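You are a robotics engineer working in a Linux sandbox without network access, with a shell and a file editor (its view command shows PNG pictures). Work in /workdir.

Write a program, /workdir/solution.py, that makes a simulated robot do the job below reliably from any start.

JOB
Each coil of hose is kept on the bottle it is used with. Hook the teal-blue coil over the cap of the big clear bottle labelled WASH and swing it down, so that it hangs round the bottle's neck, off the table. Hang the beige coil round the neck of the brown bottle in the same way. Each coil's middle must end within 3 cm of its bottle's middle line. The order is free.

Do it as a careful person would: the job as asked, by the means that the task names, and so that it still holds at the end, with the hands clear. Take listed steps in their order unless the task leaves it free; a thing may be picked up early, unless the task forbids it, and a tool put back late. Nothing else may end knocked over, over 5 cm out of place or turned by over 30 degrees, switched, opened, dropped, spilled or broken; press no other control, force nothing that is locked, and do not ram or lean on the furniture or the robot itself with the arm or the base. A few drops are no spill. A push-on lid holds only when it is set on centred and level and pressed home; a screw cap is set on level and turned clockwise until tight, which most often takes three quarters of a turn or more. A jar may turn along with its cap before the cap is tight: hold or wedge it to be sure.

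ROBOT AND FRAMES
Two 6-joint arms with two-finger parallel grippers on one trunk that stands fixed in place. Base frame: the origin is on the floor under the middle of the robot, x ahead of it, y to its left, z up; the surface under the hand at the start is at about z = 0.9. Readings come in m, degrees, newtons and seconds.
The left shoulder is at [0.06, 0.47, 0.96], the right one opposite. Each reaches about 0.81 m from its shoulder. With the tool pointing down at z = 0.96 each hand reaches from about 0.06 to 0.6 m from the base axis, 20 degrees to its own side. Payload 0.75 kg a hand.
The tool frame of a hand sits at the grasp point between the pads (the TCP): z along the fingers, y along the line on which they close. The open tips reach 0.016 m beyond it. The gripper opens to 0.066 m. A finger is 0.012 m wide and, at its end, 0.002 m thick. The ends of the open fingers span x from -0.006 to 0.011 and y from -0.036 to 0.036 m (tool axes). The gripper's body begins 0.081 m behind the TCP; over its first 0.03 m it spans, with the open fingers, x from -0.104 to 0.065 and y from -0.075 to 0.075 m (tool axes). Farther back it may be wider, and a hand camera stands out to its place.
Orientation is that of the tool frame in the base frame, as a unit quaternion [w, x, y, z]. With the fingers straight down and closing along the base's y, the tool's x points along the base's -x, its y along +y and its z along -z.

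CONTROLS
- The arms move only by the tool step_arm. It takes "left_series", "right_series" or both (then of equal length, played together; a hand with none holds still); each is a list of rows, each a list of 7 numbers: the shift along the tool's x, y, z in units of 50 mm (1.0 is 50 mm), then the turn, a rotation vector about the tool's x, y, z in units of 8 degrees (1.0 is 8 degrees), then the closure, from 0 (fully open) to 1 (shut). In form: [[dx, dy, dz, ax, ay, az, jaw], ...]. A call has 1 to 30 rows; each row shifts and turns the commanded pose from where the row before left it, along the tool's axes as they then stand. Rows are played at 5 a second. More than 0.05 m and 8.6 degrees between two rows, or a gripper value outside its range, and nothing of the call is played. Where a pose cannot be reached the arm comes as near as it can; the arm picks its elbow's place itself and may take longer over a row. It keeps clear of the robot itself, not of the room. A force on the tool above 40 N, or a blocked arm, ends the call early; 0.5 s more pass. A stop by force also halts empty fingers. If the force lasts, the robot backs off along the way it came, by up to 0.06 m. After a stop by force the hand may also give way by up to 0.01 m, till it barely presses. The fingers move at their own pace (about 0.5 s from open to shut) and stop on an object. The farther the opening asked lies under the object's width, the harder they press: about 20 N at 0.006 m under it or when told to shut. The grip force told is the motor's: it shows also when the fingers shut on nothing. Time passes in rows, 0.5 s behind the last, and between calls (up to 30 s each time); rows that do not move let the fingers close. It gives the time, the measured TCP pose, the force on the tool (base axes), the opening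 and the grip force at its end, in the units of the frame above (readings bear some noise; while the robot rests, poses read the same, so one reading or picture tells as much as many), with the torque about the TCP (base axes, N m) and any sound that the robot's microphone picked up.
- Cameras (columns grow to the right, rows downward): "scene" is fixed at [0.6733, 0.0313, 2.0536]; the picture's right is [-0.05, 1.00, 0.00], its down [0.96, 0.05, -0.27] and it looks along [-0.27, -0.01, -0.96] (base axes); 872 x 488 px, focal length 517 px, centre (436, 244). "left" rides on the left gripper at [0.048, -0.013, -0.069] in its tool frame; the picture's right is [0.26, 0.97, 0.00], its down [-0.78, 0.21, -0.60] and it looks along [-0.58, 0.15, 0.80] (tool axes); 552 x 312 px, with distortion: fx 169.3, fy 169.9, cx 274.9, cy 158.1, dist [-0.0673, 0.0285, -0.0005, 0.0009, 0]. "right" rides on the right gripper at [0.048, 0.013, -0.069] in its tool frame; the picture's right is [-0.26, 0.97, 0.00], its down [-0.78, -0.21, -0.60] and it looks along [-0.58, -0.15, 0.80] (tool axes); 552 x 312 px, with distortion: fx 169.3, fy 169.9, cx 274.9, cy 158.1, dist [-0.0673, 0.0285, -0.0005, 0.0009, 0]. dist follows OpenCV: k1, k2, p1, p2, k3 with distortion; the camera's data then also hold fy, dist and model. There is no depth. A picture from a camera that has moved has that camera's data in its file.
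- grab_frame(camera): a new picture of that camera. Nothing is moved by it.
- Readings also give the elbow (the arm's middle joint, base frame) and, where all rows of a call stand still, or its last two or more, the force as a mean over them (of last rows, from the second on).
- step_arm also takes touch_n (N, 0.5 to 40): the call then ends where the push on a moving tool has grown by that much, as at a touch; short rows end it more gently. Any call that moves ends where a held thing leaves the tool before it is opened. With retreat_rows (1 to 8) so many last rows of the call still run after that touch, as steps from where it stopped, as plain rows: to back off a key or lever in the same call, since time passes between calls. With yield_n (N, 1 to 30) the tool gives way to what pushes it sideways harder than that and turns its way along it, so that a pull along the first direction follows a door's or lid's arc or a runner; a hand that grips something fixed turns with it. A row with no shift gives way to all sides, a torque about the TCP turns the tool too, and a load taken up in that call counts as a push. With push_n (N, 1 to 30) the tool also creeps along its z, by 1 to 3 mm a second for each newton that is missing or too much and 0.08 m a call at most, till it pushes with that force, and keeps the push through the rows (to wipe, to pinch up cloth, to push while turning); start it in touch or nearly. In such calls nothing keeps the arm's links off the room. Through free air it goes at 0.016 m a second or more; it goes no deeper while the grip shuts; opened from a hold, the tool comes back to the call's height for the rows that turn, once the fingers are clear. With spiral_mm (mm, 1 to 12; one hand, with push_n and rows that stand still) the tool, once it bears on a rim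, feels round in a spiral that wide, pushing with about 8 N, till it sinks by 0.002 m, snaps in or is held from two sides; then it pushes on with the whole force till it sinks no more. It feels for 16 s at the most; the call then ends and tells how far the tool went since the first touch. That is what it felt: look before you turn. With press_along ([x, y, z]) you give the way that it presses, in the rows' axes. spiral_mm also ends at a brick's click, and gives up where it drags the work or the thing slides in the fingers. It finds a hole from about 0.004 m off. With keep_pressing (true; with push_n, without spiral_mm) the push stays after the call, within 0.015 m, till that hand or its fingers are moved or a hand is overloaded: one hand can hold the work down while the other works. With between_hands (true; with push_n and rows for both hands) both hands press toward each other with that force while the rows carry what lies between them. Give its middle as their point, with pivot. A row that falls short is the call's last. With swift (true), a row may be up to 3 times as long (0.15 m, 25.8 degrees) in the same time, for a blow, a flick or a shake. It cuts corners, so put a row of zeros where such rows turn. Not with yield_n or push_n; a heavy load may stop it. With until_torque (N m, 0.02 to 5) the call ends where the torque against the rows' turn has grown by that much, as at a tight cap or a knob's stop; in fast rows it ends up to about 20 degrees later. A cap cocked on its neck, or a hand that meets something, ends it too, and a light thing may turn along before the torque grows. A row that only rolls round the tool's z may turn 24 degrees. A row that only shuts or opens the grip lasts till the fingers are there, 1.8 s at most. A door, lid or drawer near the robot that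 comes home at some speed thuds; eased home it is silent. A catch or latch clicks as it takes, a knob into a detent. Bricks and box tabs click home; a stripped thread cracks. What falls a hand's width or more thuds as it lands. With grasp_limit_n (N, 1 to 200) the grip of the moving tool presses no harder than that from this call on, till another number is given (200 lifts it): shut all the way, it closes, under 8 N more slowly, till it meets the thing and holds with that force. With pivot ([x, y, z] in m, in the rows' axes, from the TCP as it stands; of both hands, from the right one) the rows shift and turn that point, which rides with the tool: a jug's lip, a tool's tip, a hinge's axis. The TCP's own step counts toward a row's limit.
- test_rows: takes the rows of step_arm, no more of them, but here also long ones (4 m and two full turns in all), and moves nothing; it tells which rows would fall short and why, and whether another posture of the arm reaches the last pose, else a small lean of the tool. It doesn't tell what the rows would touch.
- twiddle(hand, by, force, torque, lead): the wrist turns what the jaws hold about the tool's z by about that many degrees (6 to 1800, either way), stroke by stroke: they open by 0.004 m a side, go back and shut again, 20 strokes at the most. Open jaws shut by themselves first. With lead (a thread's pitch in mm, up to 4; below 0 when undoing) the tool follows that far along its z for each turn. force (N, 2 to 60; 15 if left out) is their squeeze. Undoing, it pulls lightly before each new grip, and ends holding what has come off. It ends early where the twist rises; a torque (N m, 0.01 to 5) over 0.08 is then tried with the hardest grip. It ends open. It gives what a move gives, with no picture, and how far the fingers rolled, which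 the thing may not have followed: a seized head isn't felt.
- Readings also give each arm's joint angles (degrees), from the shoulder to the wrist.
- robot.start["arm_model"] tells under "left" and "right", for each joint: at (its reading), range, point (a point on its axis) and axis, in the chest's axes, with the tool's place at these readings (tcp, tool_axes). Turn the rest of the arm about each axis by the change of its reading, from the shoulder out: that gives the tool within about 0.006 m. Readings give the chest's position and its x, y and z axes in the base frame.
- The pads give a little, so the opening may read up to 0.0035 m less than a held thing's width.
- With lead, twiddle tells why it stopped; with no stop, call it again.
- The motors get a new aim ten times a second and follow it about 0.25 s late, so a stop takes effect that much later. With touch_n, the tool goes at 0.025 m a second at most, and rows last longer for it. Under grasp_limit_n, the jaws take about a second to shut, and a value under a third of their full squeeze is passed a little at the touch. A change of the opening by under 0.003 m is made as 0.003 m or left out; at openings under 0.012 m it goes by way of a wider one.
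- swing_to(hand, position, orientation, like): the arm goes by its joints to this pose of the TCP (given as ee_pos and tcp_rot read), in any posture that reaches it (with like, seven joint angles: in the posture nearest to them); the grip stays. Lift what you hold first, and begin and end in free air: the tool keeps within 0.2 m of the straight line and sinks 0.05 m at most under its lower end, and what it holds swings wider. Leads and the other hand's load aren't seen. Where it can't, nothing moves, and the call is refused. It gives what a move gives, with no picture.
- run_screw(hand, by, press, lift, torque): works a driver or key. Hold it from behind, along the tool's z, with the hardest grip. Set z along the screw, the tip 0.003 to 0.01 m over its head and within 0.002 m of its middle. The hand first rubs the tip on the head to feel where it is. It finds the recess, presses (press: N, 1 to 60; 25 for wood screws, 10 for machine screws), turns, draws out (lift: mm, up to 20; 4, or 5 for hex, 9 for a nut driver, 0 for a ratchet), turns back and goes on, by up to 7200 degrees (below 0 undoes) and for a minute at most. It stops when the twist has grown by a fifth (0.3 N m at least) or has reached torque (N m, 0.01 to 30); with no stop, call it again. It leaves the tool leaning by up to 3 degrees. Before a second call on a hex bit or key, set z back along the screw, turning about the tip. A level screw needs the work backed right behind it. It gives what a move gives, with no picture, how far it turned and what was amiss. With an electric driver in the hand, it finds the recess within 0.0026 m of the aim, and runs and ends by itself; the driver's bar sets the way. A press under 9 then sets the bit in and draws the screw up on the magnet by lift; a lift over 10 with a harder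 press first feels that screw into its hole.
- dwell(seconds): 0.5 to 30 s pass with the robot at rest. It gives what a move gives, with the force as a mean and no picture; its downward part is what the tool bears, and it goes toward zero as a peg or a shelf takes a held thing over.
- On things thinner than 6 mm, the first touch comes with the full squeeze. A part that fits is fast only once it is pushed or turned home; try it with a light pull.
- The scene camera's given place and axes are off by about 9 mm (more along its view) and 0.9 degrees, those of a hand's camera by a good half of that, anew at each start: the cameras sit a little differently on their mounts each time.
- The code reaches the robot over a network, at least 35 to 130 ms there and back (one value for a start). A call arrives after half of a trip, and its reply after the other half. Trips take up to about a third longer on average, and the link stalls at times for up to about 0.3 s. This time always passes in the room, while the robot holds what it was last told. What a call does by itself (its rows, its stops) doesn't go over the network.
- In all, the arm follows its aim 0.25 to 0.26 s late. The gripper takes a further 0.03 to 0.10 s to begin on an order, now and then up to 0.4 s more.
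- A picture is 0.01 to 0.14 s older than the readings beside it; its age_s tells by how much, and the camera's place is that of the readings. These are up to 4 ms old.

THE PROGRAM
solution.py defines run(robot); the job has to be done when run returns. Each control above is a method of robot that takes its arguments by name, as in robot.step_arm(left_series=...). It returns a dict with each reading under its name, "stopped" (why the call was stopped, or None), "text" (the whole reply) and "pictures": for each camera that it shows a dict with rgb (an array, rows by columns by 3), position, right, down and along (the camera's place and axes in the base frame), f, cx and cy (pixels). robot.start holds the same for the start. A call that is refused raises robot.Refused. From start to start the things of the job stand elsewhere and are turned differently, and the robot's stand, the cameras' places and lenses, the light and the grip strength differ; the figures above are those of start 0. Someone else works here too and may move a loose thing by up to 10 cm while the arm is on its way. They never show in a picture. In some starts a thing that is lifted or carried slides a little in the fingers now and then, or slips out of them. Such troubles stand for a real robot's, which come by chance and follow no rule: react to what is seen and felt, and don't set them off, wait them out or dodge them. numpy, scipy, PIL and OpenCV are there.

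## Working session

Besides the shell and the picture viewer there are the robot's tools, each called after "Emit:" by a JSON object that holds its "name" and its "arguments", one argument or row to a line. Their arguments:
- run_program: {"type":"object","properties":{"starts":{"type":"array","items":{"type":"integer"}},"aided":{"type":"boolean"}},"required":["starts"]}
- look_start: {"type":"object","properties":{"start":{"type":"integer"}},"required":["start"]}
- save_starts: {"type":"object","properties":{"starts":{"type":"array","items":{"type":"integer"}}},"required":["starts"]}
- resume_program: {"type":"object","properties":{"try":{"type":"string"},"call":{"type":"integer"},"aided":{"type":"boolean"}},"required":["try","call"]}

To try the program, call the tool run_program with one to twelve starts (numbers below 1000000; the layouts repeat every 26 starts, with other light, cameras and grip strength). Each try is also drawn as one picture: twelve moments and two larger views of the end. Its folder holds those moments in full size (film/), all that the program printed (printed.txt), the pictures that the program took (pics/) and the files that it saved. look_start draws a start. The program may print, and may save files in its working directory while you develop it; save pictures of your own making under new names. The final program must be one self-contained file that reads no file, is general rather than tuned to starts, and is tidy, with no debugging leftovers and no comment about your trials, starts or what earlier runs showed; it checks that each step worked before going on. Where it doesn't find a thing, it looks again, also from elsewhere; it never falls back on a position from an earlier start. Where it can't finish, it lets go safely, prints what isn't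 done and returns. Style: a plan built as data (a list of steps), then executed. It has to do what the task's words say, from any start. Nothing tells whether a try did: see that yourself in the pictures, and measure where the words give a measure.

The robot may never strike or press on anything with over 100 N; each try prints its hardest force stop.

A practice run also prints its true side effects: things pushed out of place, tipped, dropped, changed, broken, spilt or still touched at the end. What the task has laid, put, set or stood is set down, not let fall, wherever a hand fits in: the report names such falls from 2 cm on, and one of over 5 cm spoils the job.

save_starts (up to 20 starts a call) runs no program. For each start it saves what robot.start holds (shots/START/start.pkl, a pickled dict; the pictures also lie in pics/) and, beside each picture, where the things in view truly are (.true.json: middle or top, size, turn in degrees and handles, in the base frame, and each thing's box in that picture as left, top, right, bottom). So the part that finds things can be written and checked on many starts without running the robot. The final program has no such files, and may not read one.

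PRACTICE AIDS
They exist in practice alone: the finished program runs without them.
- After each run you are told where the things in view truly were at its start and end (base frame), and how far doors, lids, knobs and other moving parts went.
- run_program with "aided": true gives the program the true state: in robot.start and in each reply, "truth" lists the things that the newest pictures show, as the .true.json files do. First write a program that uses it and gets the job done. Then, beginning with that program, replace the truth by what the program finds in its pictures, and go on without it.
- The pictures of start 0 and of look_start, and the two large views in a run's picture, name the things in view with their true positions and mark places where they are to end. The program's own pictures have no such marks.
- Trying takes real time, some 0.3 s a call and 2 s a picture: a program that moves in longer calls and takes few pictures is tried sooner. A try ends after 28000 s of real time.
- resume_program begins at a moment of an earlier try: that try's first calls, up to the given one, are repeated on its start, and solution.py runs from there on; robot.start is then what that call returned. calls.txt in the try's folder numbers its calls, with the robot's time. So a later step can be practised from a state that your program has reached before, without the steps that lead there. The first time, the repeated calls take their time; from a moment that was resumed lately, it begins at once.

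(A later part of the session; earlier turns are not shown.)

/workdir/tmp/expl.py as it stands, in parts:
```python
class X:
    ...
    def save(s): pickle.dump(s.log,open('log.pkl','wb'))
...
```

Emit:
{"name": "run_program", "arguments": {
  "starts": [1012,1013,1014,1015,1016,1017,1018,1019,1020,1021,1022,1023]
}}

```text
start 1012: the program ran to its end; ended at 126 s after 84 calls; force stops 0; side effects: none; picture: runs/020_start1012/film.png
truly, at the start (base frame, m): tied hose coil middle [0.643, 0.13, 0.913], turned -94.0 degrees; media bottle middle [0.417, 0.143, 1.004], turned 100.0 degrees; tied hose coil middle [0.521, -0.199, 0.913], turned -96.0 degrees; reagent bottle middle [0.438, -0.042, 1.01], turned -87.0 degrees; bottle cap middle [0.417, 0.143, 1.099], turned 100.0 degrees; beaker middle [0.614, 0.372, 0.94], turned -150.0 degrees; record sheet middle [0.475, 0.725, 0.9], its own corners [[0.572, 0.879, 0.9], [0.362, 0.868, 0.9], [0.378, 0.571, 0.9], [0.588, 0.582, 0.9]], 100% lying open; pen middle [0.45, 0.791, 0.906], turned -170.0 degrees; bottle cap middle [0.438, -0.041, 1.113], turned -87.0 degrees
truly, at the end (base frame, m): tied hose coil middle [0.398, 0.141, 1.046], turned -93.0 degrees; media bottle middle [0.411, 0.141, 1.004], turned 99.0 degrees; tied hose coil middle [0.423, -0.042, 1.057], turned -77.0 degrees; reagent bottle middle [0.438, -0.042, 1.01], turned -87.0 degrees; bottle cap middle [0.411, 0.141, 1.099], turned 99.0 degrees; beaker middle [0.614, 0.372, 0.94], turned -150.0 degrees; record sheet middle [0.475, 0.725, 0.9], its own corners [[0.572, 0.879, 0.9], [0.362, 0.868, 0.9], [0.378, 0.571, 0.9], [0.588, 0.582, 0.9]], 100% lying open; pen middle [0.45, 0.791, 0.906], turned -170.0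 degrees; bottle cap middle [0.438, -0.041, 1.113], turned -87.0 degrees
truly, parts that move: evaporator valve turns from 0 (shut) to 180 (open) degrees: 180 at the start, 180 to 180 on the way, 180 at the end; coater valve turns from 0 (shut) to 180 (open) degrees: 180 at the start, 180 to 180 on the way, 180 at the end; purge valve turns from 0 (shut) to 180 (open) degrees: 180 at the start, 180 to 180 on the way, 180 at the end; upper stand clamp slides from 0 (shut) to 60 (open) mm: -0 at the start, -0 to -0 on the way, -0 at the end; lower stand clamp slides from -70 (shut) to 10 (open) mm: -0 at the start, -0 to -0 on the way, -0 at the end
Done: the teal-blue coil hangs on the WASH bottle, 14 mm from its middle line.
Done: the beige coil hangs on the brown bottle, 13 mm from its middle line.

start 1013: the program ran to its end; ended at 140 s after 91 calls; force stops 0; side effects: none; picture: runs/020_start1013/film.png
truly, at the start (base frame, m): tied hose coil middle [0.513, 0.117, 0.913], turned -69.0 degrees; media bottle middle [0.335, 0.055, 1.004], turned 6.0 degrees; tied hose coil middle [0.469, -0.3, 0.913], turned 22.0 degrees; reagent bottle middle [0.305, -0.197, 1.01], turned 74.0 degrees; bottle cap middle [0.305, -0.198, 1.113], turned 74.0 degrees; record sheet middle [0.425, 0.675, 0.9], its own corners [[0.522, 0.829, 0.9], [0.312, 0.818, 0.9], [0.328, 0.521, 0.9], [0.538, 0.532, 0.9]], 100% lying open; beaker middle [0.564, 0.322, 0.94], turned -150.0 degrees; pen middle [0.4, 0.741, 0.906], turned -170.0 degrees; paper towel middle [0.631, 0.528, 0.922], its own corners [[0.578, 0.488, 0.9], [0.584, 0.46, 0.947], [0.691, 0.581, 0.942], [0.686, 0.595, 0.908]], 24% lying open; note sheet middle [0.62, -0.47, 0.9], its own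 corners [[0.51, -0.404, 0.9], [0.52, -0.551, 0.9], [0.73, -0.536, 0.9], [0.72, -0.389, 0.9]], 100% lying open; bottle cap middle [0.335, 0.055, 1.099], turned 6.0 degrees; sample cup middle [0.655, 0.475, 0.923], turned -90.0 degrees; retort stand middle [0.624, 0.352, 1.022], turned -90.0 degrees; upper stand clamp middle [0.704, 0.345, 1.075], slid to -0.0 (shut 0.0, open 0.06); funnel cap middle [0.642, 0.585, 0.909], turned -90.0 degrees; lower stand clamp middle [0.704, 0.345, 1.025], slid to -0.0 (shut -0.07, open 0.01)
truly, at the end (base frame, m): tied hose coil middle [0.349, 0.056, 1.045], turned -95.0 degrees; media bottle middle [0.335, 0.055, 1.004], turned 6.0 degrees; tied hose coil middle [0.319, -0.195, 1.057], turned 78.0 degrees; reagent bottle middle [0.305, -0.197, 1.01], turned 74.0 degrees; bottle cap middle [0.305, -0.198, 1.113], turned 74.0 degrees; record sheet middle [0.425, 0.675, 0.9], its own corners [[0.522, 0.829, 0.9], [0.312, 0.818, 0.9], [0.328, 0.521, 0.9], [0.538, 0.532, 0.9]], 100% lying open; beaker middle [0.564, 0.322, 0.94], turned -150.0 degrees; paper towel middle [0.631, 0.528, 0.922], its own corners [[0.578, 0.488, 0.9], [0.584, 0.46, 0.947], [0.691, 0.581, 0.942], [0.686, 0.595, 0.908]], 24% lying open; note sheet middle [0.62, -0.47, 0.9], its own corners [[0.51, -0.404, 0.9], [0.52, -0.551, 0.9], [0.73, -0.536, 0.9], [0.72, -0.389, 0.9]], 100% lying open; bottle cap middle [0.335, 0.055, 1.099], turned 6.0 degrees; retort stand middle [0.624, 0.352, 1.022], turned -90.0 degrees; sample cup middle [0.655, 0.475, 0.923], turned -90.0 degrees; upper stand clamp middle [0.704, 0.345, 1.075], slid to -0.0 (shut 0.0, open 0.06); funnel cap middle [0.642, 0.585, 0.909], turned -90.0 degrees; lower stand clamp middle [0.704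, 0.345, 1.025], slid to -0.0 (shut -0.07, open 0.01)
truly, parts that move: upper stand clamp slides from 0 (shut) to 60 (open) mm: -0 at the start, -0 to -0 on the way, -0 at the end; lower stand clamp slides from -70 (shut) to 10 (open) mm: -0 at the start, -0 to -0 on the way, -0 at the end
Done: the teal-blue coil hangs on the WASH bottle, 13 mm from its middle line.
Done: the beige coil hangs on the brown bottle, 14 mm from its middle line.

start 1014: the program ran to its end; ended at 199 s after 132 calls; force stops 0; side effects: none; picture: runs/020_start1014/film.png
truly, at the start (base frame, m): tied hose coil middle [0.692, 0.076, 0.913], turned 153.0 degrees; media bottle middle [0.37, -0.04, 1.004], turned 12.0 degrees; tied hose coil middle [0.535, -0.319, 0.913], turned 0.0 degrees; reagent bottle middle [0.398, -0.209, 1.01], turned 76.0 degrees; bottle cap middle [0.398, -0.21, 1.113], turned 76.0 degrees; record sheet middle [0.475, 0.625, 0.9], its own corners [[0.572, 0.779, 0.9], [0.362, 0.768, 0.9], [0.378, 0.471, 0.9], [0.588, 0.482, 0.9]], 100% lying open; pen middle [0.45, 0.691, 0.906], turned -170.0 degrees; beaker middle [0.614, 0.272, 0.94], turned -150.0 degrees; bottle cap middle [0.37, -0.04, 1.099], turned 12.0 degrees; paper towel middle [0.681, 0.478, 0.922], its own corners [[0.628, 0.438, 0.9], [0.634, 0.41, 0.947], [0.741, 0.531, 0.942], [0.736, 0.545, 0.908]], 24% lying open
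truly, at the end (base frame, m): tied hose coil middle [0.351, -0.047, 1.049], turned 140.0 degrees; media bottle middle [0.363, -0.042, 1.004], turned 9.0 degrees; tied hose coil middle [0.413, -0.212, 1.057], turned 44.0 degrees; reagent bottle middle [0.399, -0.208, 1.01], turned 75.0 degrees; bottle cap middle [0.399, -0.209, 1.113], turned 75.0 degrees; record sheet middle [0.475, 0.625, 0.9], its own corners [[0.572, 0.779, 0.9], [0.362, 0.768, 0.9], [0.378, 0.471, 0.9], [0.588, 0.482, 0.9]], 100% lying open; beaker middle [0.614, 0.272, 0.94], turned -150.0 degrees; bottle cap middle [0.363, -0.042, 1.099], turned 9.0 degrees; paper towel middle [0.681, 0.478, 0.922], its own corners [[0.628, 0.438, 0.9], [0.634, 0.41, 0.947], [0.741, 0.531, 0.942], [0.736, 0.545, 0.908]], 24% lying open
truly, parts that move: evaporator valve turns from 0 (shut) to 180 (open) degrees: 180 at the start, 180 to 180 on the way, 180 at the end; coater valve turns from 0 (shut) to 180 (open) degrees: 180 at the start, 180 to 180 on the way, 180 at the end; purge valve turns from 0 (shut) to 180 (open) degrees: 180 at the start, 180 to 180 on the way, 180 at the end; upper stand clamp slides from 0 (shut) to 60 (open) mm: -0 at the start, -0 to -0 on the way, -0 at the end; lower stand clamp slides from -70 (shut) to 10 (open) mm: -0 at the start, -0 to -0 on the way, -0 at the end; gas panel inlet valve turns from 0 (shut) to 180 (open) degrees: 180 at the start, 180 to 180 on the way, 180 at the end
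lift: the teal-blue coil has to be laid in a better place and taken anew
Done: the teal-blue coil hangs on the WASH bottle, 9 mm from its middle line.
Done: the beige coil hangs on the brown bottle, 14 mm from its middle line.

start 1015: the program ran to its end; ended at 138 s after 93 calls; force stops 0; side effects: none; picture: runs/020_start1015/film.png
truly, at the start (base frame, m): tied hose coil middle [0.678, 0.167, 0.913], turned 36.0 degrees; media bottle middle [0.422, 0.094, 1.004], turned -22.0 degrees; tied hose coil middle [0.543, -0.144, 0.913], turned -92.0 degrees; reagent bottle middle [0.407, -0.063, 1.01], turned 168.0 degrees; beaker middle [0.614, 0.422, 0.94], turned -150.0 degrees; bottle cap middle [0.422, 0.094, 1.099], turned -22.0 degrees; bottle cap middle [0.408, -0.063, 1.113], turned 168.0 degrees; record sheet middle [0.475, 0.775, 0.9], its own corners [[0.572, 0.929, 0.9], [0.362, 0.918, 0.9], [0.378, 0.621, 0.9], [0.588, 0.632, 0.9]], 100% lying open
truly, at the end (base frame, m): tied hose coil middle [0.407, 0.091, 1.047], turned 11.0 degrees; media bottle middle [0.422, 0.094, 1.004], turned -21.0 degrees; tied hose coil middle [0.393, -0.067, 1.057], turned -88.0 degrees; reagent bottle middle [0.407, -0.063, 1.01], turned 168.0 degrees; beaker middle [0.614, 0.422, 0.94], turned -150.0 degrees; bottle cap middle [0.422, 0.094, 1.099], turned -21.0 degrees; bottle cap middle [0.408, -0.063, 1.113], turned 168.0 degrees; record sheet middle [0.475, 0.775, 0.9], its own corners [[0.572, 0.929, 0.9], [0.362, 0.918, 0.9], [0.378, 0.621, 0.9], [0.588, 0.632, 0.9]], 100% lying open
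truly, parts that move: coater valve turns from 0 (shut) to 180 (open) degrees: 180 at the start, 180 to 180 on the way, 180 at the end; evaporator valve turns from 0 (shut) to 180 (open) degrees: 180 at the start, 180 to 180 on the way, 180 at the end; purge valve turns from 0 (shut) to 180 (open) degrees: 180 at the start, 180 to 180 on the way, 180 at the end; upper stand clamp slides from 0 (shut) to 60 (open) mm: -0 at the start, -0 to -0 on the way, -0 at the end; lower stand clamp slides from -70 (shut) to 10 (open) mm: -0 at the start, -0 to -0 on the way, -0 at the end; gas panel regulator turns from 0 (shut) to 270 (open) degrees: 0 at the start, 0 to 0 on the way, 0 at the end
Done: the teal-blue coil hangs on the WASH bottle, 17 mm from its middle line.
Done: the beige coil hangs on the brown bottle, 16 mm from its middle line.

start 1016: the program ran to its end; ended at 129 s after 85 calls; force stops 0; side effects: none; picture: runs/020_start1016/film.png
truly, at the start (base frame, m): tied hose coil middle [0.614, 0.189, 0.913], turned 121.0 degrees; media bottle middle [0.295, 0.13, 1.004], turned 107.0 degrees; tied hose coil middle [0.47, -0.266, 0.913], turned -155.0 degrees; reagent bottle middle [0.32, -0.186, 1.01], turned 1.0 degrees; bottle cap middle [0.319, -0.186, 1.113], turned 1.0 degrees; bottle cap middle [0.295, 0.13, 1.099], turned 107.0 degrees; record sheet middle [0.425, 0.675, 0.9], its own corners [[0.522, 0.829, 0.9], [0.312, 0.818, 0.9], [0.328, 0.521, 0.9], [0.538, 0.532, 0.9]], 100% lying open; beaker middle [0.564, 0.322, 0.94], turned -150.0 degrees; pen middle [0.4, 0.741, 0.906], turned -170.0 degrees; note sheet middle [0.62, -0.47, 0.9], its own corners [[0.51, -0.404, 0.9], [0.52, -0.551, 0.9], [0.73, -0.536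, 0.9], [0.72, -0.389, 0.9]], 100% lying open; paper towel middle [0.631, 0.528, 0.922], its own corners [[0.578, 0.488, 0.9], [0.584, 0.46, 0.947], [0.691, 0.581, 0.942], [0.686, 0.595, 0.908]], 24% lying open; sample cup middle [0.655, 0.475, 0.923], turned -90.0 degrees; retort stand middle [0.624, 0.352, 1.022], turned -90.0 degrees; upper stand clamp middle [0.704, 0.345, 1.075], slid to -0.0 (shut 0.0, open 0.06); funnel cap middle [0.642, 0.585, 0.909], turned -90.0 degrees; lower stand clamp middle [0.704, 0.345, 1.025], slid to -0.0 (shut -0.07, open 0.01)
truly, at the end (base frame, m): tied hose coil middle [0.284, 0.128, 1.043], turned 90.0 degrees; media bottle middle [0.293, 0.131, 1.004], turned 109.0 degrees; tied hose coil middle [0.331, -0.195, 1.057], turned -135.0 degrees; reagent bottle middle [0.32, -0.186, 1.01], turned 1.0 degrees; bottle cap middle [0.319, -0.186, 1.113], turned 1.0 degrees; bottle cap middle [0.293, 0.131, 1.099], turned 109.0 degrees; record sheet middle [0.425, 0.675, 0.9], its own corners [[0.522, 0.829, 0.9], [0.312, 0.818, 0.9], [0.328, 0.521, 0.9], [0.538, 0.532, 0.9]], 100% lying open; beaker middle [0.564, 0.322, 0.94], turned -150.0 degrees; pen middle [0.4, 0.741, 0.906], turned -170.0 degrees; paper towel middle [0.631, 0.528, 0.922], its own corners [[0.578, 0.488, 0.9], [0.584, 0.46, 0.947], [0.691, 0.581, 0.942], [0.686, 0.595, 0.908]], 24% lying open; note sheet middle [0.62, -0.47, 0.9], its own corners [[0.51, -0.404, 0.9], [0.52, -0.551, 0.9], [0.73, -0.536, 0.9], [0.72, -0.389, 0.9]], 100% lying open; sample cup middle [0.655, 0.475, 0.923], turned -90.0 degrees; retort stand middle [0.624, 0.352, 1.022], turned -90.0 degrees; upper stand clamp middle [0.704, 0.345, 1.075], slid to -0.0 (shut 0.0, open 0.06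); funnel cap middle [0.642, 0.585, 0.909], turned -90.0 degrees; lower stand clamp middle [0.704, 0.345, 1.025], slid to -0.0 (shut -0.07, open 0.01)
truly, parts that move: upper stand clamp slides from 0 (shut) to 60 (open) mm: -0 at the start, -0 to -0 on the way, -0 at the end; lower stand clamp slides from -70 (shut) to 10 (open) mm: -0 at the start, -0 to -0 on the way, -0 at the end; evaporator valve turns from 0 (shut) to 180 (open) degrees: 180 at the start, 180 to 180 on the way, 180 at the end; coater valve turns from 0 (shut) to 180 (open) degrees: 180 at the start, 180 to 180 on the way, 180 at the end; earth leakage switch test button slides from 0 (shut) to 3 (open) mm: -0 at the start, -0 to -0 on the way, -0 at the end
Done: the teal-blue coil hangs on the WASH bottle, 9 mm from its middle line.
Done: the beige coil hangs on the brown bottle, 14 mm from its middle line.

start 1017: the program ran to its end; ended at 139 s after 91 calls; force stops 0; side effects: none; picture: runs/020_start1017/film.png
truly, at the start (base frame, m): tied hose coil middle [0.645, 0.189, 0.913], turned -101.0 degrees; media bottle middle [0.452, 0.184, 1.004], turned 150.0 degrees; tied hose coil middle [0.558, -0.239, 0.913], turned 140.0 degrees; reagent bottle middle [0.434, 0.004, 1.01], turned 22.0 degrees; bottle cap middle [0.452, 0.184, 1.099], turned 150.0 degrees; record sheet middle [0.525, 0.725, 0.9], its own corners [[0.622, 0.879, 0.9], [0.412, 0.868, 0.9], [0.428, 0.571, 0.9], [0.638, 0.582, 0.9]], 100% lying open; beaker middle [0.664, 0.372, 0.94], turned -150.0 degrees
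truly, at the end (base frame, m): tied hose coil middle [0.438, 0.181, 1.044], turned -93.0 degrees; media bottle middle [0.452, 0.184, 1.004], turned 150.0 degrees; tied hose coil middle [0.433, -0.007, 1.057], turned -130.0 degrees; reagent bottle middle [0.433, 0.004, 1.01], turned 23.0 degrees; bottle cap middle [0.452, 0.184, 1.099], turned 150.0 degrees; record sheet middle [0.525, 0.725, 0.9], its own corners [[0.622, 0.879, 0.9], [0.412, 0.868, 0.9], [0.428, 0.571, 0.9], [0.638, 0.582, 0.9]], 100% lying open; beaker middle [0.664, 0.372, 0.94], turned -150.0 degrees
truly, parts that move: evaporator valve turns from 0 (shut) to 180 (open) degrees: 180 at the start, 180 to 180 on the way, 180 at the end; coater valve turns from 0 (shut) to 180 (open) degrees: 180 at the start, 180 to 180 on the way, 180 at the end; upper stand clamp slides from 0 (shut) to 60 (open) mm: -0 at the start, -0 to -0 on the way, -0 at the end; lower stand clamp slides from -70 (shut) to 10 (open) mm: -0 at the start, -0 to -0 on the way, -0 at the end
Done: the teal-blue coil hangs on the WASH bottle, 15 mm from its middle line.
Done: the beige coil hangs on the brown bottle, 10 mm from its middle line.

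start 1018: the program ran to its end; ended at 132 s after 89 calls; force stops 0; side effects: none; picture: runs/020_start1018/film.png
truly, at the start (base frame, m): tied hose coil middle [0.609, 0.238, 0.913], turned -29.0 degrees; media bottle middle [0.349, 0.085, 1.004], turned 129.0 degrees; tied hose coil middle [0.494, -0.187, 0.913], turned -174.0 degrees; reagent bottle middle [0.348, -0.172, 1.01], turned 22.0 degrees; bottle cap middle [0.347, -0.172, 1.113], turned 22.0 degrees; beaker middle [0.564, 0.372, 0.94], turned -150.0 degrees; record sheet middle [0.425, 0.725, 0.9], its own corners [[0.522, 0.879, 0.9], [0.312, 0.868, 0.9], [0.328, 0.571, 0.9], [0.538, 0.582, 0.9]], 100% lying open; bottle cap middle [0.349, 0.085, 1.099], turned 129.0 degrees; note sheet middle [0.62, -0.42, 0.9], its own corners [[0.51, -0.354, 0.9], [0.52, -0.501, 0.9], [0.73, -0.486, 0.9], [0.72, -0.339, 0.9]], 100% lying open; retort stand middle [0.624, 0.402, 1.022], turned -90.0 degrees; upper stand clamp middle [0.704, 0.395, 1.075], slid to -0.0 (shut 0.0, open 0.06); pen middle [0.4, 0.791, 0.906], turned -170.0 degrees; paper towel middle [0.631, 0.578, 0.922], its own corners [[0.578, 0.538, 0.9], [0.584, 0.51, 0.947], [0.691, 0.631, 0.942], [0.686, 0.645, 0.908]], 24% lying open; sample cup middle [0.655, 0.525, 0.923], turned -90.0 degrees; lower stand clamp middle [0.704, 0.395, 1.025], slid to -0.0 (shut -0.07, open 0.01)
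truly, at the end (base frame, m): tied hose coil middle [0.334, 0.086, 1.044], turned -72.0 degrees; media bottle middle [0.349, 0.085, 1.004], turned 129.0 degrees; tied hose coil middle [0.359, -0.176, 1.057], turned -152.0 degrees; reagent bottle middle [0.348, -0.172, 1.01], turned 22.0 degrees; bottle cap middle [0.347, -0.172, 1.113], turned 22.0 degrees; beaker middle [0.564, 0.372, 0.94], turned -150.0 degrees; record sheet middle [0.425, 0.725, 0.9], its own corners [[0.522, 0.879, 0.9], [0.312, 0.868, 0.9], [0.328, 0.571, 0.9], [0.538, 0.582, 0.9]], 100% lying open; bottle cap middle [0.349, 0.085, 1.099], turned 129.0 degrees; note sheet middle [0.62, -0.42, 0.9], its own corners [[0.51, -0.354, 0.9], [0.52, -0.501, 0.9], [0.73, -0.486, 0.9], [0.72, -0.339, 0.9]], 100% lying open; retort stand middle [0.624, 0.402, 1.022], turned -90.0 degrees; pen middle [0.4, 0.791, 0.906], turned -170.0 degrees; upper stand clamp middle [0.704, 0.395, 1.075], slid to -0.0 (shut 0.0, open 0.06); paper towel middle [0.631, 0.578, 0.922], its own corners [[0.578, 0.538, 0.9], [0.584, 0.51, 0.947], [0.691, 0.631, 0.942], [0.686, 0.645, 0.908]], 24% lying open; sample cup middle [0.655, 0.525, 0.923], turned -90.0 degrees; lower stand clamp middle [0.704, 0.395, 1.025], slid to -0.0 (shut -0.07, open 0.01)
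truly, parts that move: upper stand clamp slides from 0 (shut) to 60 (open) mm: -0 at the start, -0 to -0 on the way, -0 at the end; lower stand clamp slides from -70 (shut) to 10 (open) mm: -0 at the start, -0 to -0 on the way, -0 at the end; coater valve turns from 0 (shut) to 180 (open) degrees: 180 at the start, 180 to 180 on the way, 180 at the end; evaporator valve turns from 0 (shut) to 180 (open) degrees: 180 at the start, 180 to 180 on the way, 180 at the end; purge valve turns from 0 (shut) to 180 (open) degrees: 180 at the start, 180 to 180 on the way, 180 at the end
Done: the teal-blue coil hangs on the WASH bottle, 16 mm from its middle line.
Done: the beige coil hangs on the brown bottle, 13 mm from its middle line.

start 1019: the program ran to its end; ended at 126 s after 81 calls; force stops 0; side effects: none; picture: runs/020_start1019/film.png
truly, at the start (base frame, m): tied hose coil middle [0.514, 0.201, 0.913], turned -173.0 degrees; media bottle middle [0.344, 0.111, 1.004], turned -62.0 degrees; tied hose coil middle [0.445, -0.228, 0.913], turned 152.0 degrees; reagent bottle middle [0.422, -0.064, 1.01], turned -25.0 degrees; beaker middle [0.564, 0.372, 0.94], turned -150.0 degrees; bottle cap middle [0.344, 0.111, 1.099], turned -62.0 degrees; record sheet middle [0.425, 0.725, 0.9], its own corners [[0.522, 0.879, 0.9], [0.312, 0.868, 0.9], [0.328, 0.571, 0.9], [0.538, 0.582, 0.9]], 100% lying open; note sheet middle [0.62, -0.42, 0.9], its own corners [[0.51, -0.354, 0.9], [0.52, -0.501, 0.9], [0.73, -0.486, 0.9], [0.72, -0.339, 0.9]], 100% lying open; retort stand middle [0.624, 0.402, 1.022], turned -90.0 degrees; upper stand clamp middle [0.704, 0.395, 1.075], slid to -0.0 (shut 0.0, open 0.06); paper towel middle [0.631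, 0.578, 0.922], its own corners [[0.578, 0.538, 0.9], [0.584, 0.51, 0.947], [0.691, 0.631, 0.942], [0.686, 0.645, 0.908]], 24% lying open; pen middle [0.4, 0.791, 0.906], turned -170.0 degrees; bottle cap middle [0.421, -0.064, 1.113], turned -25.0 degrees; sample cup middle [0.655, 0.525, 0.923], turned -90.0 degrees; lower stand clamp middle [0.704, 0.395, 1.025], slid to -0.0 (shut -0.07, open 0.01)
truly, at the end (base frame, m): tied hose coil middle [0.329, 0.117, 1.044], turned -177.0 degrees; media bottle middle [0.343, 0.114, 1.004], turned -62.0 degrees; tied hose coil middle [0.411, -0.062, 1.057], turned 81.0 degrees; reagent bottle middle [0.422, -0.064, 1.01], turned -25.0 degrees; beaker middle [0.564, 0.372, 0.94], turned -150.0 degrees; bottle cap middle [0.343, 0.114, 1.099], turned -62.0 degrees; record sheet middle [0.425, 0.725, 0.9], its own corners [[0.522, 0.879, 0.9], [0.312, 0.868, 0.9], [0.328, 0.571, 0.9], [0.538, 0.582, 0.9]], 100% lying open; note sheet middle [0.62, -0.42, 0.9], its own corners [[0.51, -0.354, 0.9], [0.52, -0.501, 0.9], [0.73, -0.486, 0.9], [0.72, -0.339, 0.9]], 100% lying open; retort stand middle [0.624, 0.402, 1.022], turned -90.0 degrees; upper stand clamp middle [0.704, 0.395, 1.075], slid to -0.0 (shut 0.0, open 0.06); paper towel middle [0.631, 0.578, 0.922], its own corners [[0.578, 0.538, 0.9], [0.584, 0.51, 0.947], [0.691, 0.631, 0.942], [0.686, 0.645, 0.908]], 24% lying open; bottle cap middle [0.422, -0.063, 1.113], turned -25.0 degrees; sample cup middle [0.655, 0.525, 0.923], turned -90.0 degrees; lower stand clamp middle [0.704, 0.395, 1.025], slid to -0.0 (shut -0.07, open 0.01)
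truly, parts that move: upper stand clamp slides from 0 (shut) to 60 (open) mm: -0 at the start, -0 to -0 on the way, -0 at the end; lower stand clamp slides from -70 (shut) to 10 (open) mm: -0 at the start, -0 to -0 on the way, -0 at the end; coater valve turns from 0 (shut) to 180 (open) degrees: 180 at the start, 180 to 180 on the way, 180 at the end
Done: the teal-blue coil hangs on the WASH bottle, 15 mm from its middle line.
Done: the beige coil hangs on the brown bottle, 13 mm from its middle line.

start 1020: the program ran to its end; ended at 137 s after 92 calls; force stops 0; side effects: none; picture: runs/020_start1020/film.png
truly, at the start (base frame, m): tied hose coil middle [0.61, 0.12, 0.913], turned -68.0 degrees; media bottle middle [0.433, 0.259, 1.004], turned 9.0 degrees; tied hose coil middle [0.477, -0.175, 0.913], turned -4.0 degrees; reagent bottle middle [0.44, -0.017, 1.01], turned 153.0 degrees; bottle cap middle [0.433, 0.259, 1.099], turned 9.0 degrees; beaker middle [0.614, 0.422, 0.94], turned -150.0 degrees; record sheet middle [0.475, 0.775, 0.9], its own corners [[0.572, 0.929, 0.9], [0.362, 0.918, 0.9], [0.378, 0.621, 0.9], [0.588, 0.632, 0.9]], 100% lying open
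truly, at the end (base frame, m): tied hose coil middle [0.43, 0.274, 1.047], turned -91.0 degrees; media bottle middle [0.433, 0.259, 1.004], turned 9.0 degrees; tied hose coil middle [0.426, -0.015, 1.056], turned -62.0 degrees; reagent bottle middle [0.44, -0.017, 1.01], turned 153.0 degrees; bottle cap middle [0.433, 0.259, 1.099], turned 9.0 degrees; beaker middle [0.614, 0.422, 0.94], turned -150.0 degrees; record sheet middle [0.475, 0.775, 0.9], its own corners [[0.572, 0.929, 0.9], [0.362, 0.918, 0.9], [0.378, 0.621, 0.9], [0.588, 0.632, 0.9]], 100% lying open
truly, parts that move: purge valve turns from 0 (shut) to 180 (open) degrees: 180 at the start, 180 to 180 on the way, 180 at the end; evaporator valve turns from 0 (shut) to 180 (open) degrees: 180 at the start, 180 to 180 on the way, 180 at the end; coater valve turns from 0 (shut) to 180 (open) degrees: 180 at the start, 180 to 180 on the way, 180 at the end; upper stand clamp slides from 0 (shut) to 60 (open) mm: -0 at the start, -0 to -0 on the way, -0 at the end; lower stand clamp slides from -70 (shut) to 10 (open) mm: -0 at the start, -0 to -0 on the way, -0 at the end
Done: the teal-blue coil hangs on the WASH bottle, 16 mm from its middle line.
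Done: the beige coil hangs on the brown bottle, 13 mm from its middle line.

start 1021: the program ran to its end; ended at 133 s after 91 calls; force stops 0; side effects: none; picture: runs/020_start1021/film.png
truly, at the start (base frame, m): tied hose coil middle [0.582, 0.19, 0.913], turned 32.0 degrees; media bottle middle [0.33, 0.123, 1.004], turned -109.0 degrees; tied hose coil middle [0.488, -0.071, 0.913], turned 3.0 degrees; reagent bottle middle [0.343, -0.194, 1.01], turned 149.0 degrees; bottle cap middle [0.344, -0.194, 1.113], turned 149.0 degrees; bottle cap middle [0.33, 0.123, 1.099], turned -109.0 degrees; beaker middle [0.564, 0.372, 0.94], turned -150.0 degrees; record sheet middle [0.425, 0.725, 0.9], its own corners [[0.522, 0.879, 0.9], [0.312, 0.868, 0.9], [0.328, 0.571, 0.9], [0.538, 0.582, 0.9]], 100% lying open; note sheet middle [0.62, -0.42, 0.9], its own corners [[0.51, -0.354, 0.9], [0.52, -0.501, 0.9], [0.73, -0.486, 0.9], [0.72, -0.339, 0.9]], 100% lying open; retort stand middle [0.624, 0.402, 1.022], turned -90.0 degrees; upper stand clamp middle [0.704, 0.395, 1.075], slid to -0.0 (shut 0.0, open 0.06); pen middle [0.4, 0.791, 0.906], turned -170.0 degrees; paper towel middle [0.631, 0.578, 0.922], its own corners [[0.578, 0.538, 0.9], [0.584, 0.51, 0.947], [0.691, 0.631, 0.942], [0.686, 0.645, 0.908]], 24% lying open; sample cup middle [0.655, 0.525, 0.923], turned -90.0 degrees; lower stand clamp middle [0.704, 0.395, 1.025], slid to -0.0 (shut -0.07, open 0.01)
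truly, at the end (base frame, m): tied hose coil middle [0.316, 0.121, 1.045], turned 3.0 degrees; media bottle middle [0.33, 0.123, 1.004], turned -109.0 degrees; tied hose coil middle [0.357, -0.192, 1.058], turned 34.0 degrees; reagent bottle middle [0.343, -0.194, 1.01], turned 149.0 degrees; bottle cap middle [0.344, -0.194, 1.113], turned 149.0 degrees; bottle cap middle [0.33, 0.123, 1.099], turned -109.0 degrees; beaker middle [0.564, 0.372, 0.94], turned -150.0 degrees; record sheet middle [0.425, 0.725, 0.9], its own corners [[0.522, 0.879, 0.9], [0.312, 0.868, 0.9], [0.328, 0.571, 0.9], [0.538, 0.582, 0.9]], 100% lying open; retort stand middle [0.624, 0.402, 1.022], turned -90.0 degrees; note sheet middle [0.62, -0.42, 0.9], its own corners [[0.51, -0.354, 0.9], [0.52, -0.501, 0.9], [0.73, -0.486, 0.9], [0.72, -0.339, 0.9]], 100% lying open; pen middle [0.4, 0.791, 0.906], turned -170.0 degrees; upper stand clamp middle [0.704, 0.395, 1.075], slid to -0.0 (shut 0.0, open 0.06); paper towel middle [0.631, 0.578, 0.922], its own corners [[0.578, 0.538, 0.9], [0.584, 0.51, 0.947], [0.691, 0.631, 0.942], [0.686, 0.645, 0.908]], 24% lying open; sample cup middle [0.655, 0.525, 0.923], turned -90.0 degrees; lower stand clamp middle [0.704, 0.395, 1.025], slid to -0.0 (shut -0.07, open 0.01)
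truly, parts that move: upper stand clamp slides from 0 (shut) to 60 (open) mm: -0 at the start, -0 to -0 on the way, -0 at the end; lower stand clamp slides from -70 (shut) to 10 (open) mm: -0 at the start, -0 to -0 on the way, -0 at the end; evaporator valve turns from 0 (shut) to 180 (open) degrees: 180 at the start, 180 to 180 on the way, 180 at the end; coater valve turns from 0 (shut) to 180 (open) degrees: 180 at the start, 180 to 180 on the way, 180 at the end; purge valve turns from 0 (shut) to 180 (open) degrees: 180 at the start, 180 to 180 on the way, 180 at the end
Done: the teal-blue coil hangs on the WASH bottle, 14 mm from its middle line.
Done: the beige coil hangs on the brown bottle, 13 mm from its middle line.

start 1022: the program ran to its end; ended at 113 s after 76 calls; force stops 0; side effects: none; picture: runs/020_start1022/film.png
truly, at the start (base frame, m): tied hose coil middle [0.524, 0.097, 0.913], turned -45.0 degrees; media bottle middle [0.314, 0.094, 1.004], turned 51.0 degrees; tied hose coil middle [0.444, -0.265, 0.913], turned -8.0 degrees; reagent bottle middle [0.353, -0.088, 1.01], turned 34.0 degrees; beaker middle [0.564, 0.372, 0.94], turned -150.0 degrees; bottle cap middle [0.314, 0.094, 1.099], turned 51.0 degrees; record sheet middle [0.425, 0.725, 0.9], its own corners [[0.522, 0.879, 0.9], [0.312, 0.868, 0.9], [0.328, 0.571, 0.9], [0.538, 0.582, 0.9]], 100% lying open; bottle cap middle [0.352, -0.088, 1.113], turned 34.0 degrees; note sheet middle [0.62, -0.42, 0.9], its own corners [[0.51, -0.354, 0.9], [0.52, -0.501, 0.9], [0.73, -0.486, 0.9], [0.72, -0.339, 0.9]], 100% lying open; retort stand middle [0.624, 0.402, 1.022], turned -90.0 degrees; upper stand clamp middle [0.704, 0.395, 1.075], slid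 to -0.0 (shut 0.0, open 0.06); pen middle [0.4, 0.791, 0.906], turned -170.0 degrees; paper towel middle [0.631, 0.578, 0.922], its own corners [[0.578, 0.538, 0.9], [0.584, 0.51, 0.947], [0.691, 0.631, 0.942], [0.686, 0.645, 0.908]], 24% lying open; sample cup middle [0.655, 0.525, 0.923], turned -90.0 degrees; lower stand clamp middle [0.704, 0.395, 1.025], slid to -0.0 (shut -0.07, open 0.01)
truly, at the end (base frame, m): tied hose coil middle [0.299, 0.096, 1.048], turned -39.0 degrees; media bottle middle [0.314, 0.094, 1.004], turned 51.0 degrees; tied hose coil middle [0.337, -0.09, 1.057], turned -68.0 degrees; reagent bottle middle [0.351, -0.088, 1.01], turned 35.0 degrees; beaker middle [0.564, 0.372, 0.94], turned -150.0 degrees; bottle cap middle [0.314, 0.094, 1.099], turned 51.0 degrees; record sheet middle [0.425, 0.725, 0.9], its own corners [[0.522, 0.879, 0.9], [0.312, 0.868, 0.9], [0.328, 0.571, 0.9], [0.538, 0.582, 0.9]], 100% lying open; bottle cap middle [0.351, -0.088, 1.113], turned 35.0 degrees; note sheet middle [0.62, -0.42, 0.9], its own corners [[0.51, -0.354, 0.9], [0.52, -0.501, 0.9], [0.73, -0.486, 0.9], [0.72, -0.339, 0.9]], 100% lying open; retort stand middle [0.624, 0.402, 1.022], turned -90.0 degrees; upper stand clamp middle [0.704, 0.395, 1.075], slid to -0.0 (shut 0.0, open 0.06); paper towel middle [0.631, 0.578, 0.922], its own corners [[0.578, 0.538, 0.9], [0.584, 0.51, 0.947], [0.691, 0.631, 0.942], [0.686, 0.645, 0.908]], 24% lying open; sample cup middle [0.655, 0.525, 0.923], turned -90.0 degrees; lower stand clamp middle [0.704, 0.395, 1.025], slid to -0.0 (shut -0.07, open 0.01)
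truly, parts that move: upper stand clamp slides from 0 (shut) to 60 (open) mm: -0 at the start, -0 to -0 on the way, -0 at the end; lower stand clamp slides from -70 (shut) to 10 (open) mm: -0 at the start, -0 to -0 on the way, -0 at the end
Done: the teal-blue coil hangs on the WASH bottle, 16 mm from its middle line.
Done: the beige coil hangs on the brown bottle, 13 mm from its middle line.

start 1023: the program ran to its end; ended at 135 s after 86 calls; force stops 0; side effects: none; picture: runs/020_start1023/film.png
truly, at the start (base frame, m): tied hose coil middle [0.51, 0.14, 0.913], turned -90.0 degrees; media bottle middle [0.364, 0.118, 1.004], turned -119.0 degrees; tied hose coil middle [0.419, -0.279, 0.913], turned -31.0 degrees; reagent bottle middle [0.31, -0.108, 1.01], turned -126.0 degrees; record sheet middle [0.425, 0.675, 0.9], its own corners [[0.522, 0.829, 0.9], [0.312, 0.818, 0.9], [0.328, 0.521, 0.9], [0.538, 0.532, 0.9]], 100% lying open; bottle cap middle [0.364, 0.118, 1.099], turned -119.0 degrees; bottle cap middle [0.31, -0.107, 1.113], turned -126.0 degrees; beaker middle [0.564, 0.322, 0.94], turned -150.0 degrees; pen middle [0.4, 0.741, 0.906], turned -170.0 degrees; note sheet middle [0.62, -0.47, 0.9], its own corners [[0.51, -0.404, 0.9], [0.52, -0.551, 0.9], [0.73, -0.536, 0.9], [0.72, -0.389, 0.9]], 100% lying open; paper towel middle [0.631, 0.528, 0.922], its own corners [[0.578, 0.488, 0.9], [0.584, 0.46, 0.947], [0.691, 0.581, 0.942], [0.686, 0.595, 0.908]], 24% lying open; sample cup middle [0.655, 0.475, 0.923], turned -90.0 degrees; retort stand middle [0.624, 0.352, 1.022], turned -90.0 degrees; upper stand clamp middle [0.704, 0.345, 1.075], slid to -0.0 (shut 0.0, open 0.06); funnel cap middle [0.642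, 0.585, 0.909], turned -90.0 degrees; lower stand clamp middle [0.704, 0.345, 1.025], slid to -0.0 (shut -0.07, open 0.01)
truly, at the end (base frame, m): tied hose coil middle [0.378, 0.12, 1.048], turned -118.0 degrees; media bottle middle [0.364, 0.118, 1.004], turned -119.0 degrees; tied hose coil middle [0.324, -0.11, 1.057], turned 23.0 degrees; reagent bottle middle [0.31, -0.108, 1.01], turned -126.0 degrees; record sheet middle [0.425, 0.675, 0.9], its own corners [[0.522, 0.829, 0.9], [0.312, 0.818, 0.9], [0.328, 0.521, 0.9], [0.538, 0.532, 0.9]], 100% lying open; bottle cap middle [0.364, 0.118, 1.099], turned -119.0 degrees; bottle cap middle [0.31, -0.107, 1.113], turned -126.0 degrees; beaker middle [0.564, 0.322, 0.94], turned -150.0 degrees; pen middle [0.4, 0.741, 0.906], turned -170.0 degrees; note sheet middle [0.62, -0.47, 0.9], its own corners [[0.51, -0.404, 0.9], [0.52, -0.551, 0.9], [0.73, -0.536, 0.9], [0.72, -0.389, 0.9]], 100% lying open; paper towel middle [0.631, 0.528, 0.922], its own corners [[0.578, 0.488, 0.9], [0.584, 0.46, 0.947], [0.691, 0.581, 0.942], [0.686, 0.595, 0.908]], 24% lying open; retort stand middle [0.624, 0.352, 1.022], turned -90.0 degrees; sample cup middle [0.655, 0.475, 0.923], turned -90.0 degrees; upper stand clamp middle [0.704, 0.345, 1.075], slid to -0.0 (shut 0.0, open 0.06); lower stand clamp middle [0.704, 0.345, 1.025], slid to -0.0 (shut -0.07, open 0.01)
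truly, parts that move: upper stand clamp slides from 0 (shut) to 60 (open) mm: -0 at the start, -0 to -0 on the way, -0 at the end; lower stand clamp slides from -70 (shut) to 10 (open) mm: -0 at the start, -0 to -0 on the way, -0 at the end; evaporator valve turns from 0 (shut) to 180 (open) degrees: 180 at the start, 180 to 180 on the way, 180 at the end; coater valve turns from 0 (shut) to 180 (open) degrees: 180 at the start, 180 to 180 on the way, 180 at the end
Done: the teal-blue coil hangs on the WASH bottle, 13 mm from its middle line.
Done: the beige coil hangs on the brown bottle, 13 mm from its middle line.
```

```bash
cd /workdir && md5sum solution.py && python - <<'E'
from PIL import Image, ImageDraw
import glob
tiles=[]
for k in range(1012,1024):
    fs=sorted(glob.glob(f'runs/020_start{k}/film/*'))
    fs=[f for f in fs if f.endswith(('.png','.jpg'))]
    im=Image.open(f'runs/020_start{k}/film.png').convert('RGB').crop((960,410,1280,590))
    if k==1012: print(fs, Image.open(fs[-1]).size)
    cand=[f for f in fs if Image.open(f).size[0]>=600]
    im=Image.open(cand[min(11,len(cand)-1)]).convert('RGB') if cand else im
    w,h=im.size; im=im.crop((int(w*.2),int(h*.15),int(w*.9),h)).resize((480,328))
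    ImageDraw.Draw(im).text((5,5),str(k),fill=(255,0,0)); tiles.append(im)
M=Image.new('RGB',(480*3,328*4))
for i,t in enumerate(tiles): M.paste(t,((i%3)*480,(i//3)*328))
M.save('tmp/ends_020.png')
E
```

```text
cb331f23672657bc1b4a8decdb97c664  solution.py
['runs/020_start1012/film/00_0s.png', 'runs/020_start1012/film/01_13s.png', 'runs/020_start1012/film/02_22s.png', 'runs/020_start1012/film/03_37s.png', 'runs/020_start1012/film/04_46s.png', 'runs/020_start1012/film/05_65s.png', 'runs/020_start1012/film/06_74s.png', 'runs/020_start1012/film/07_82s.png', 'runs/020_start1012/film/08_95s.png', 'runs/020_start1012/film/09_111s.png', 'runs/020_start1012/film/10_125s.png', 'runs/020_start1012/film/11_126s.png'] (640, 400)
```

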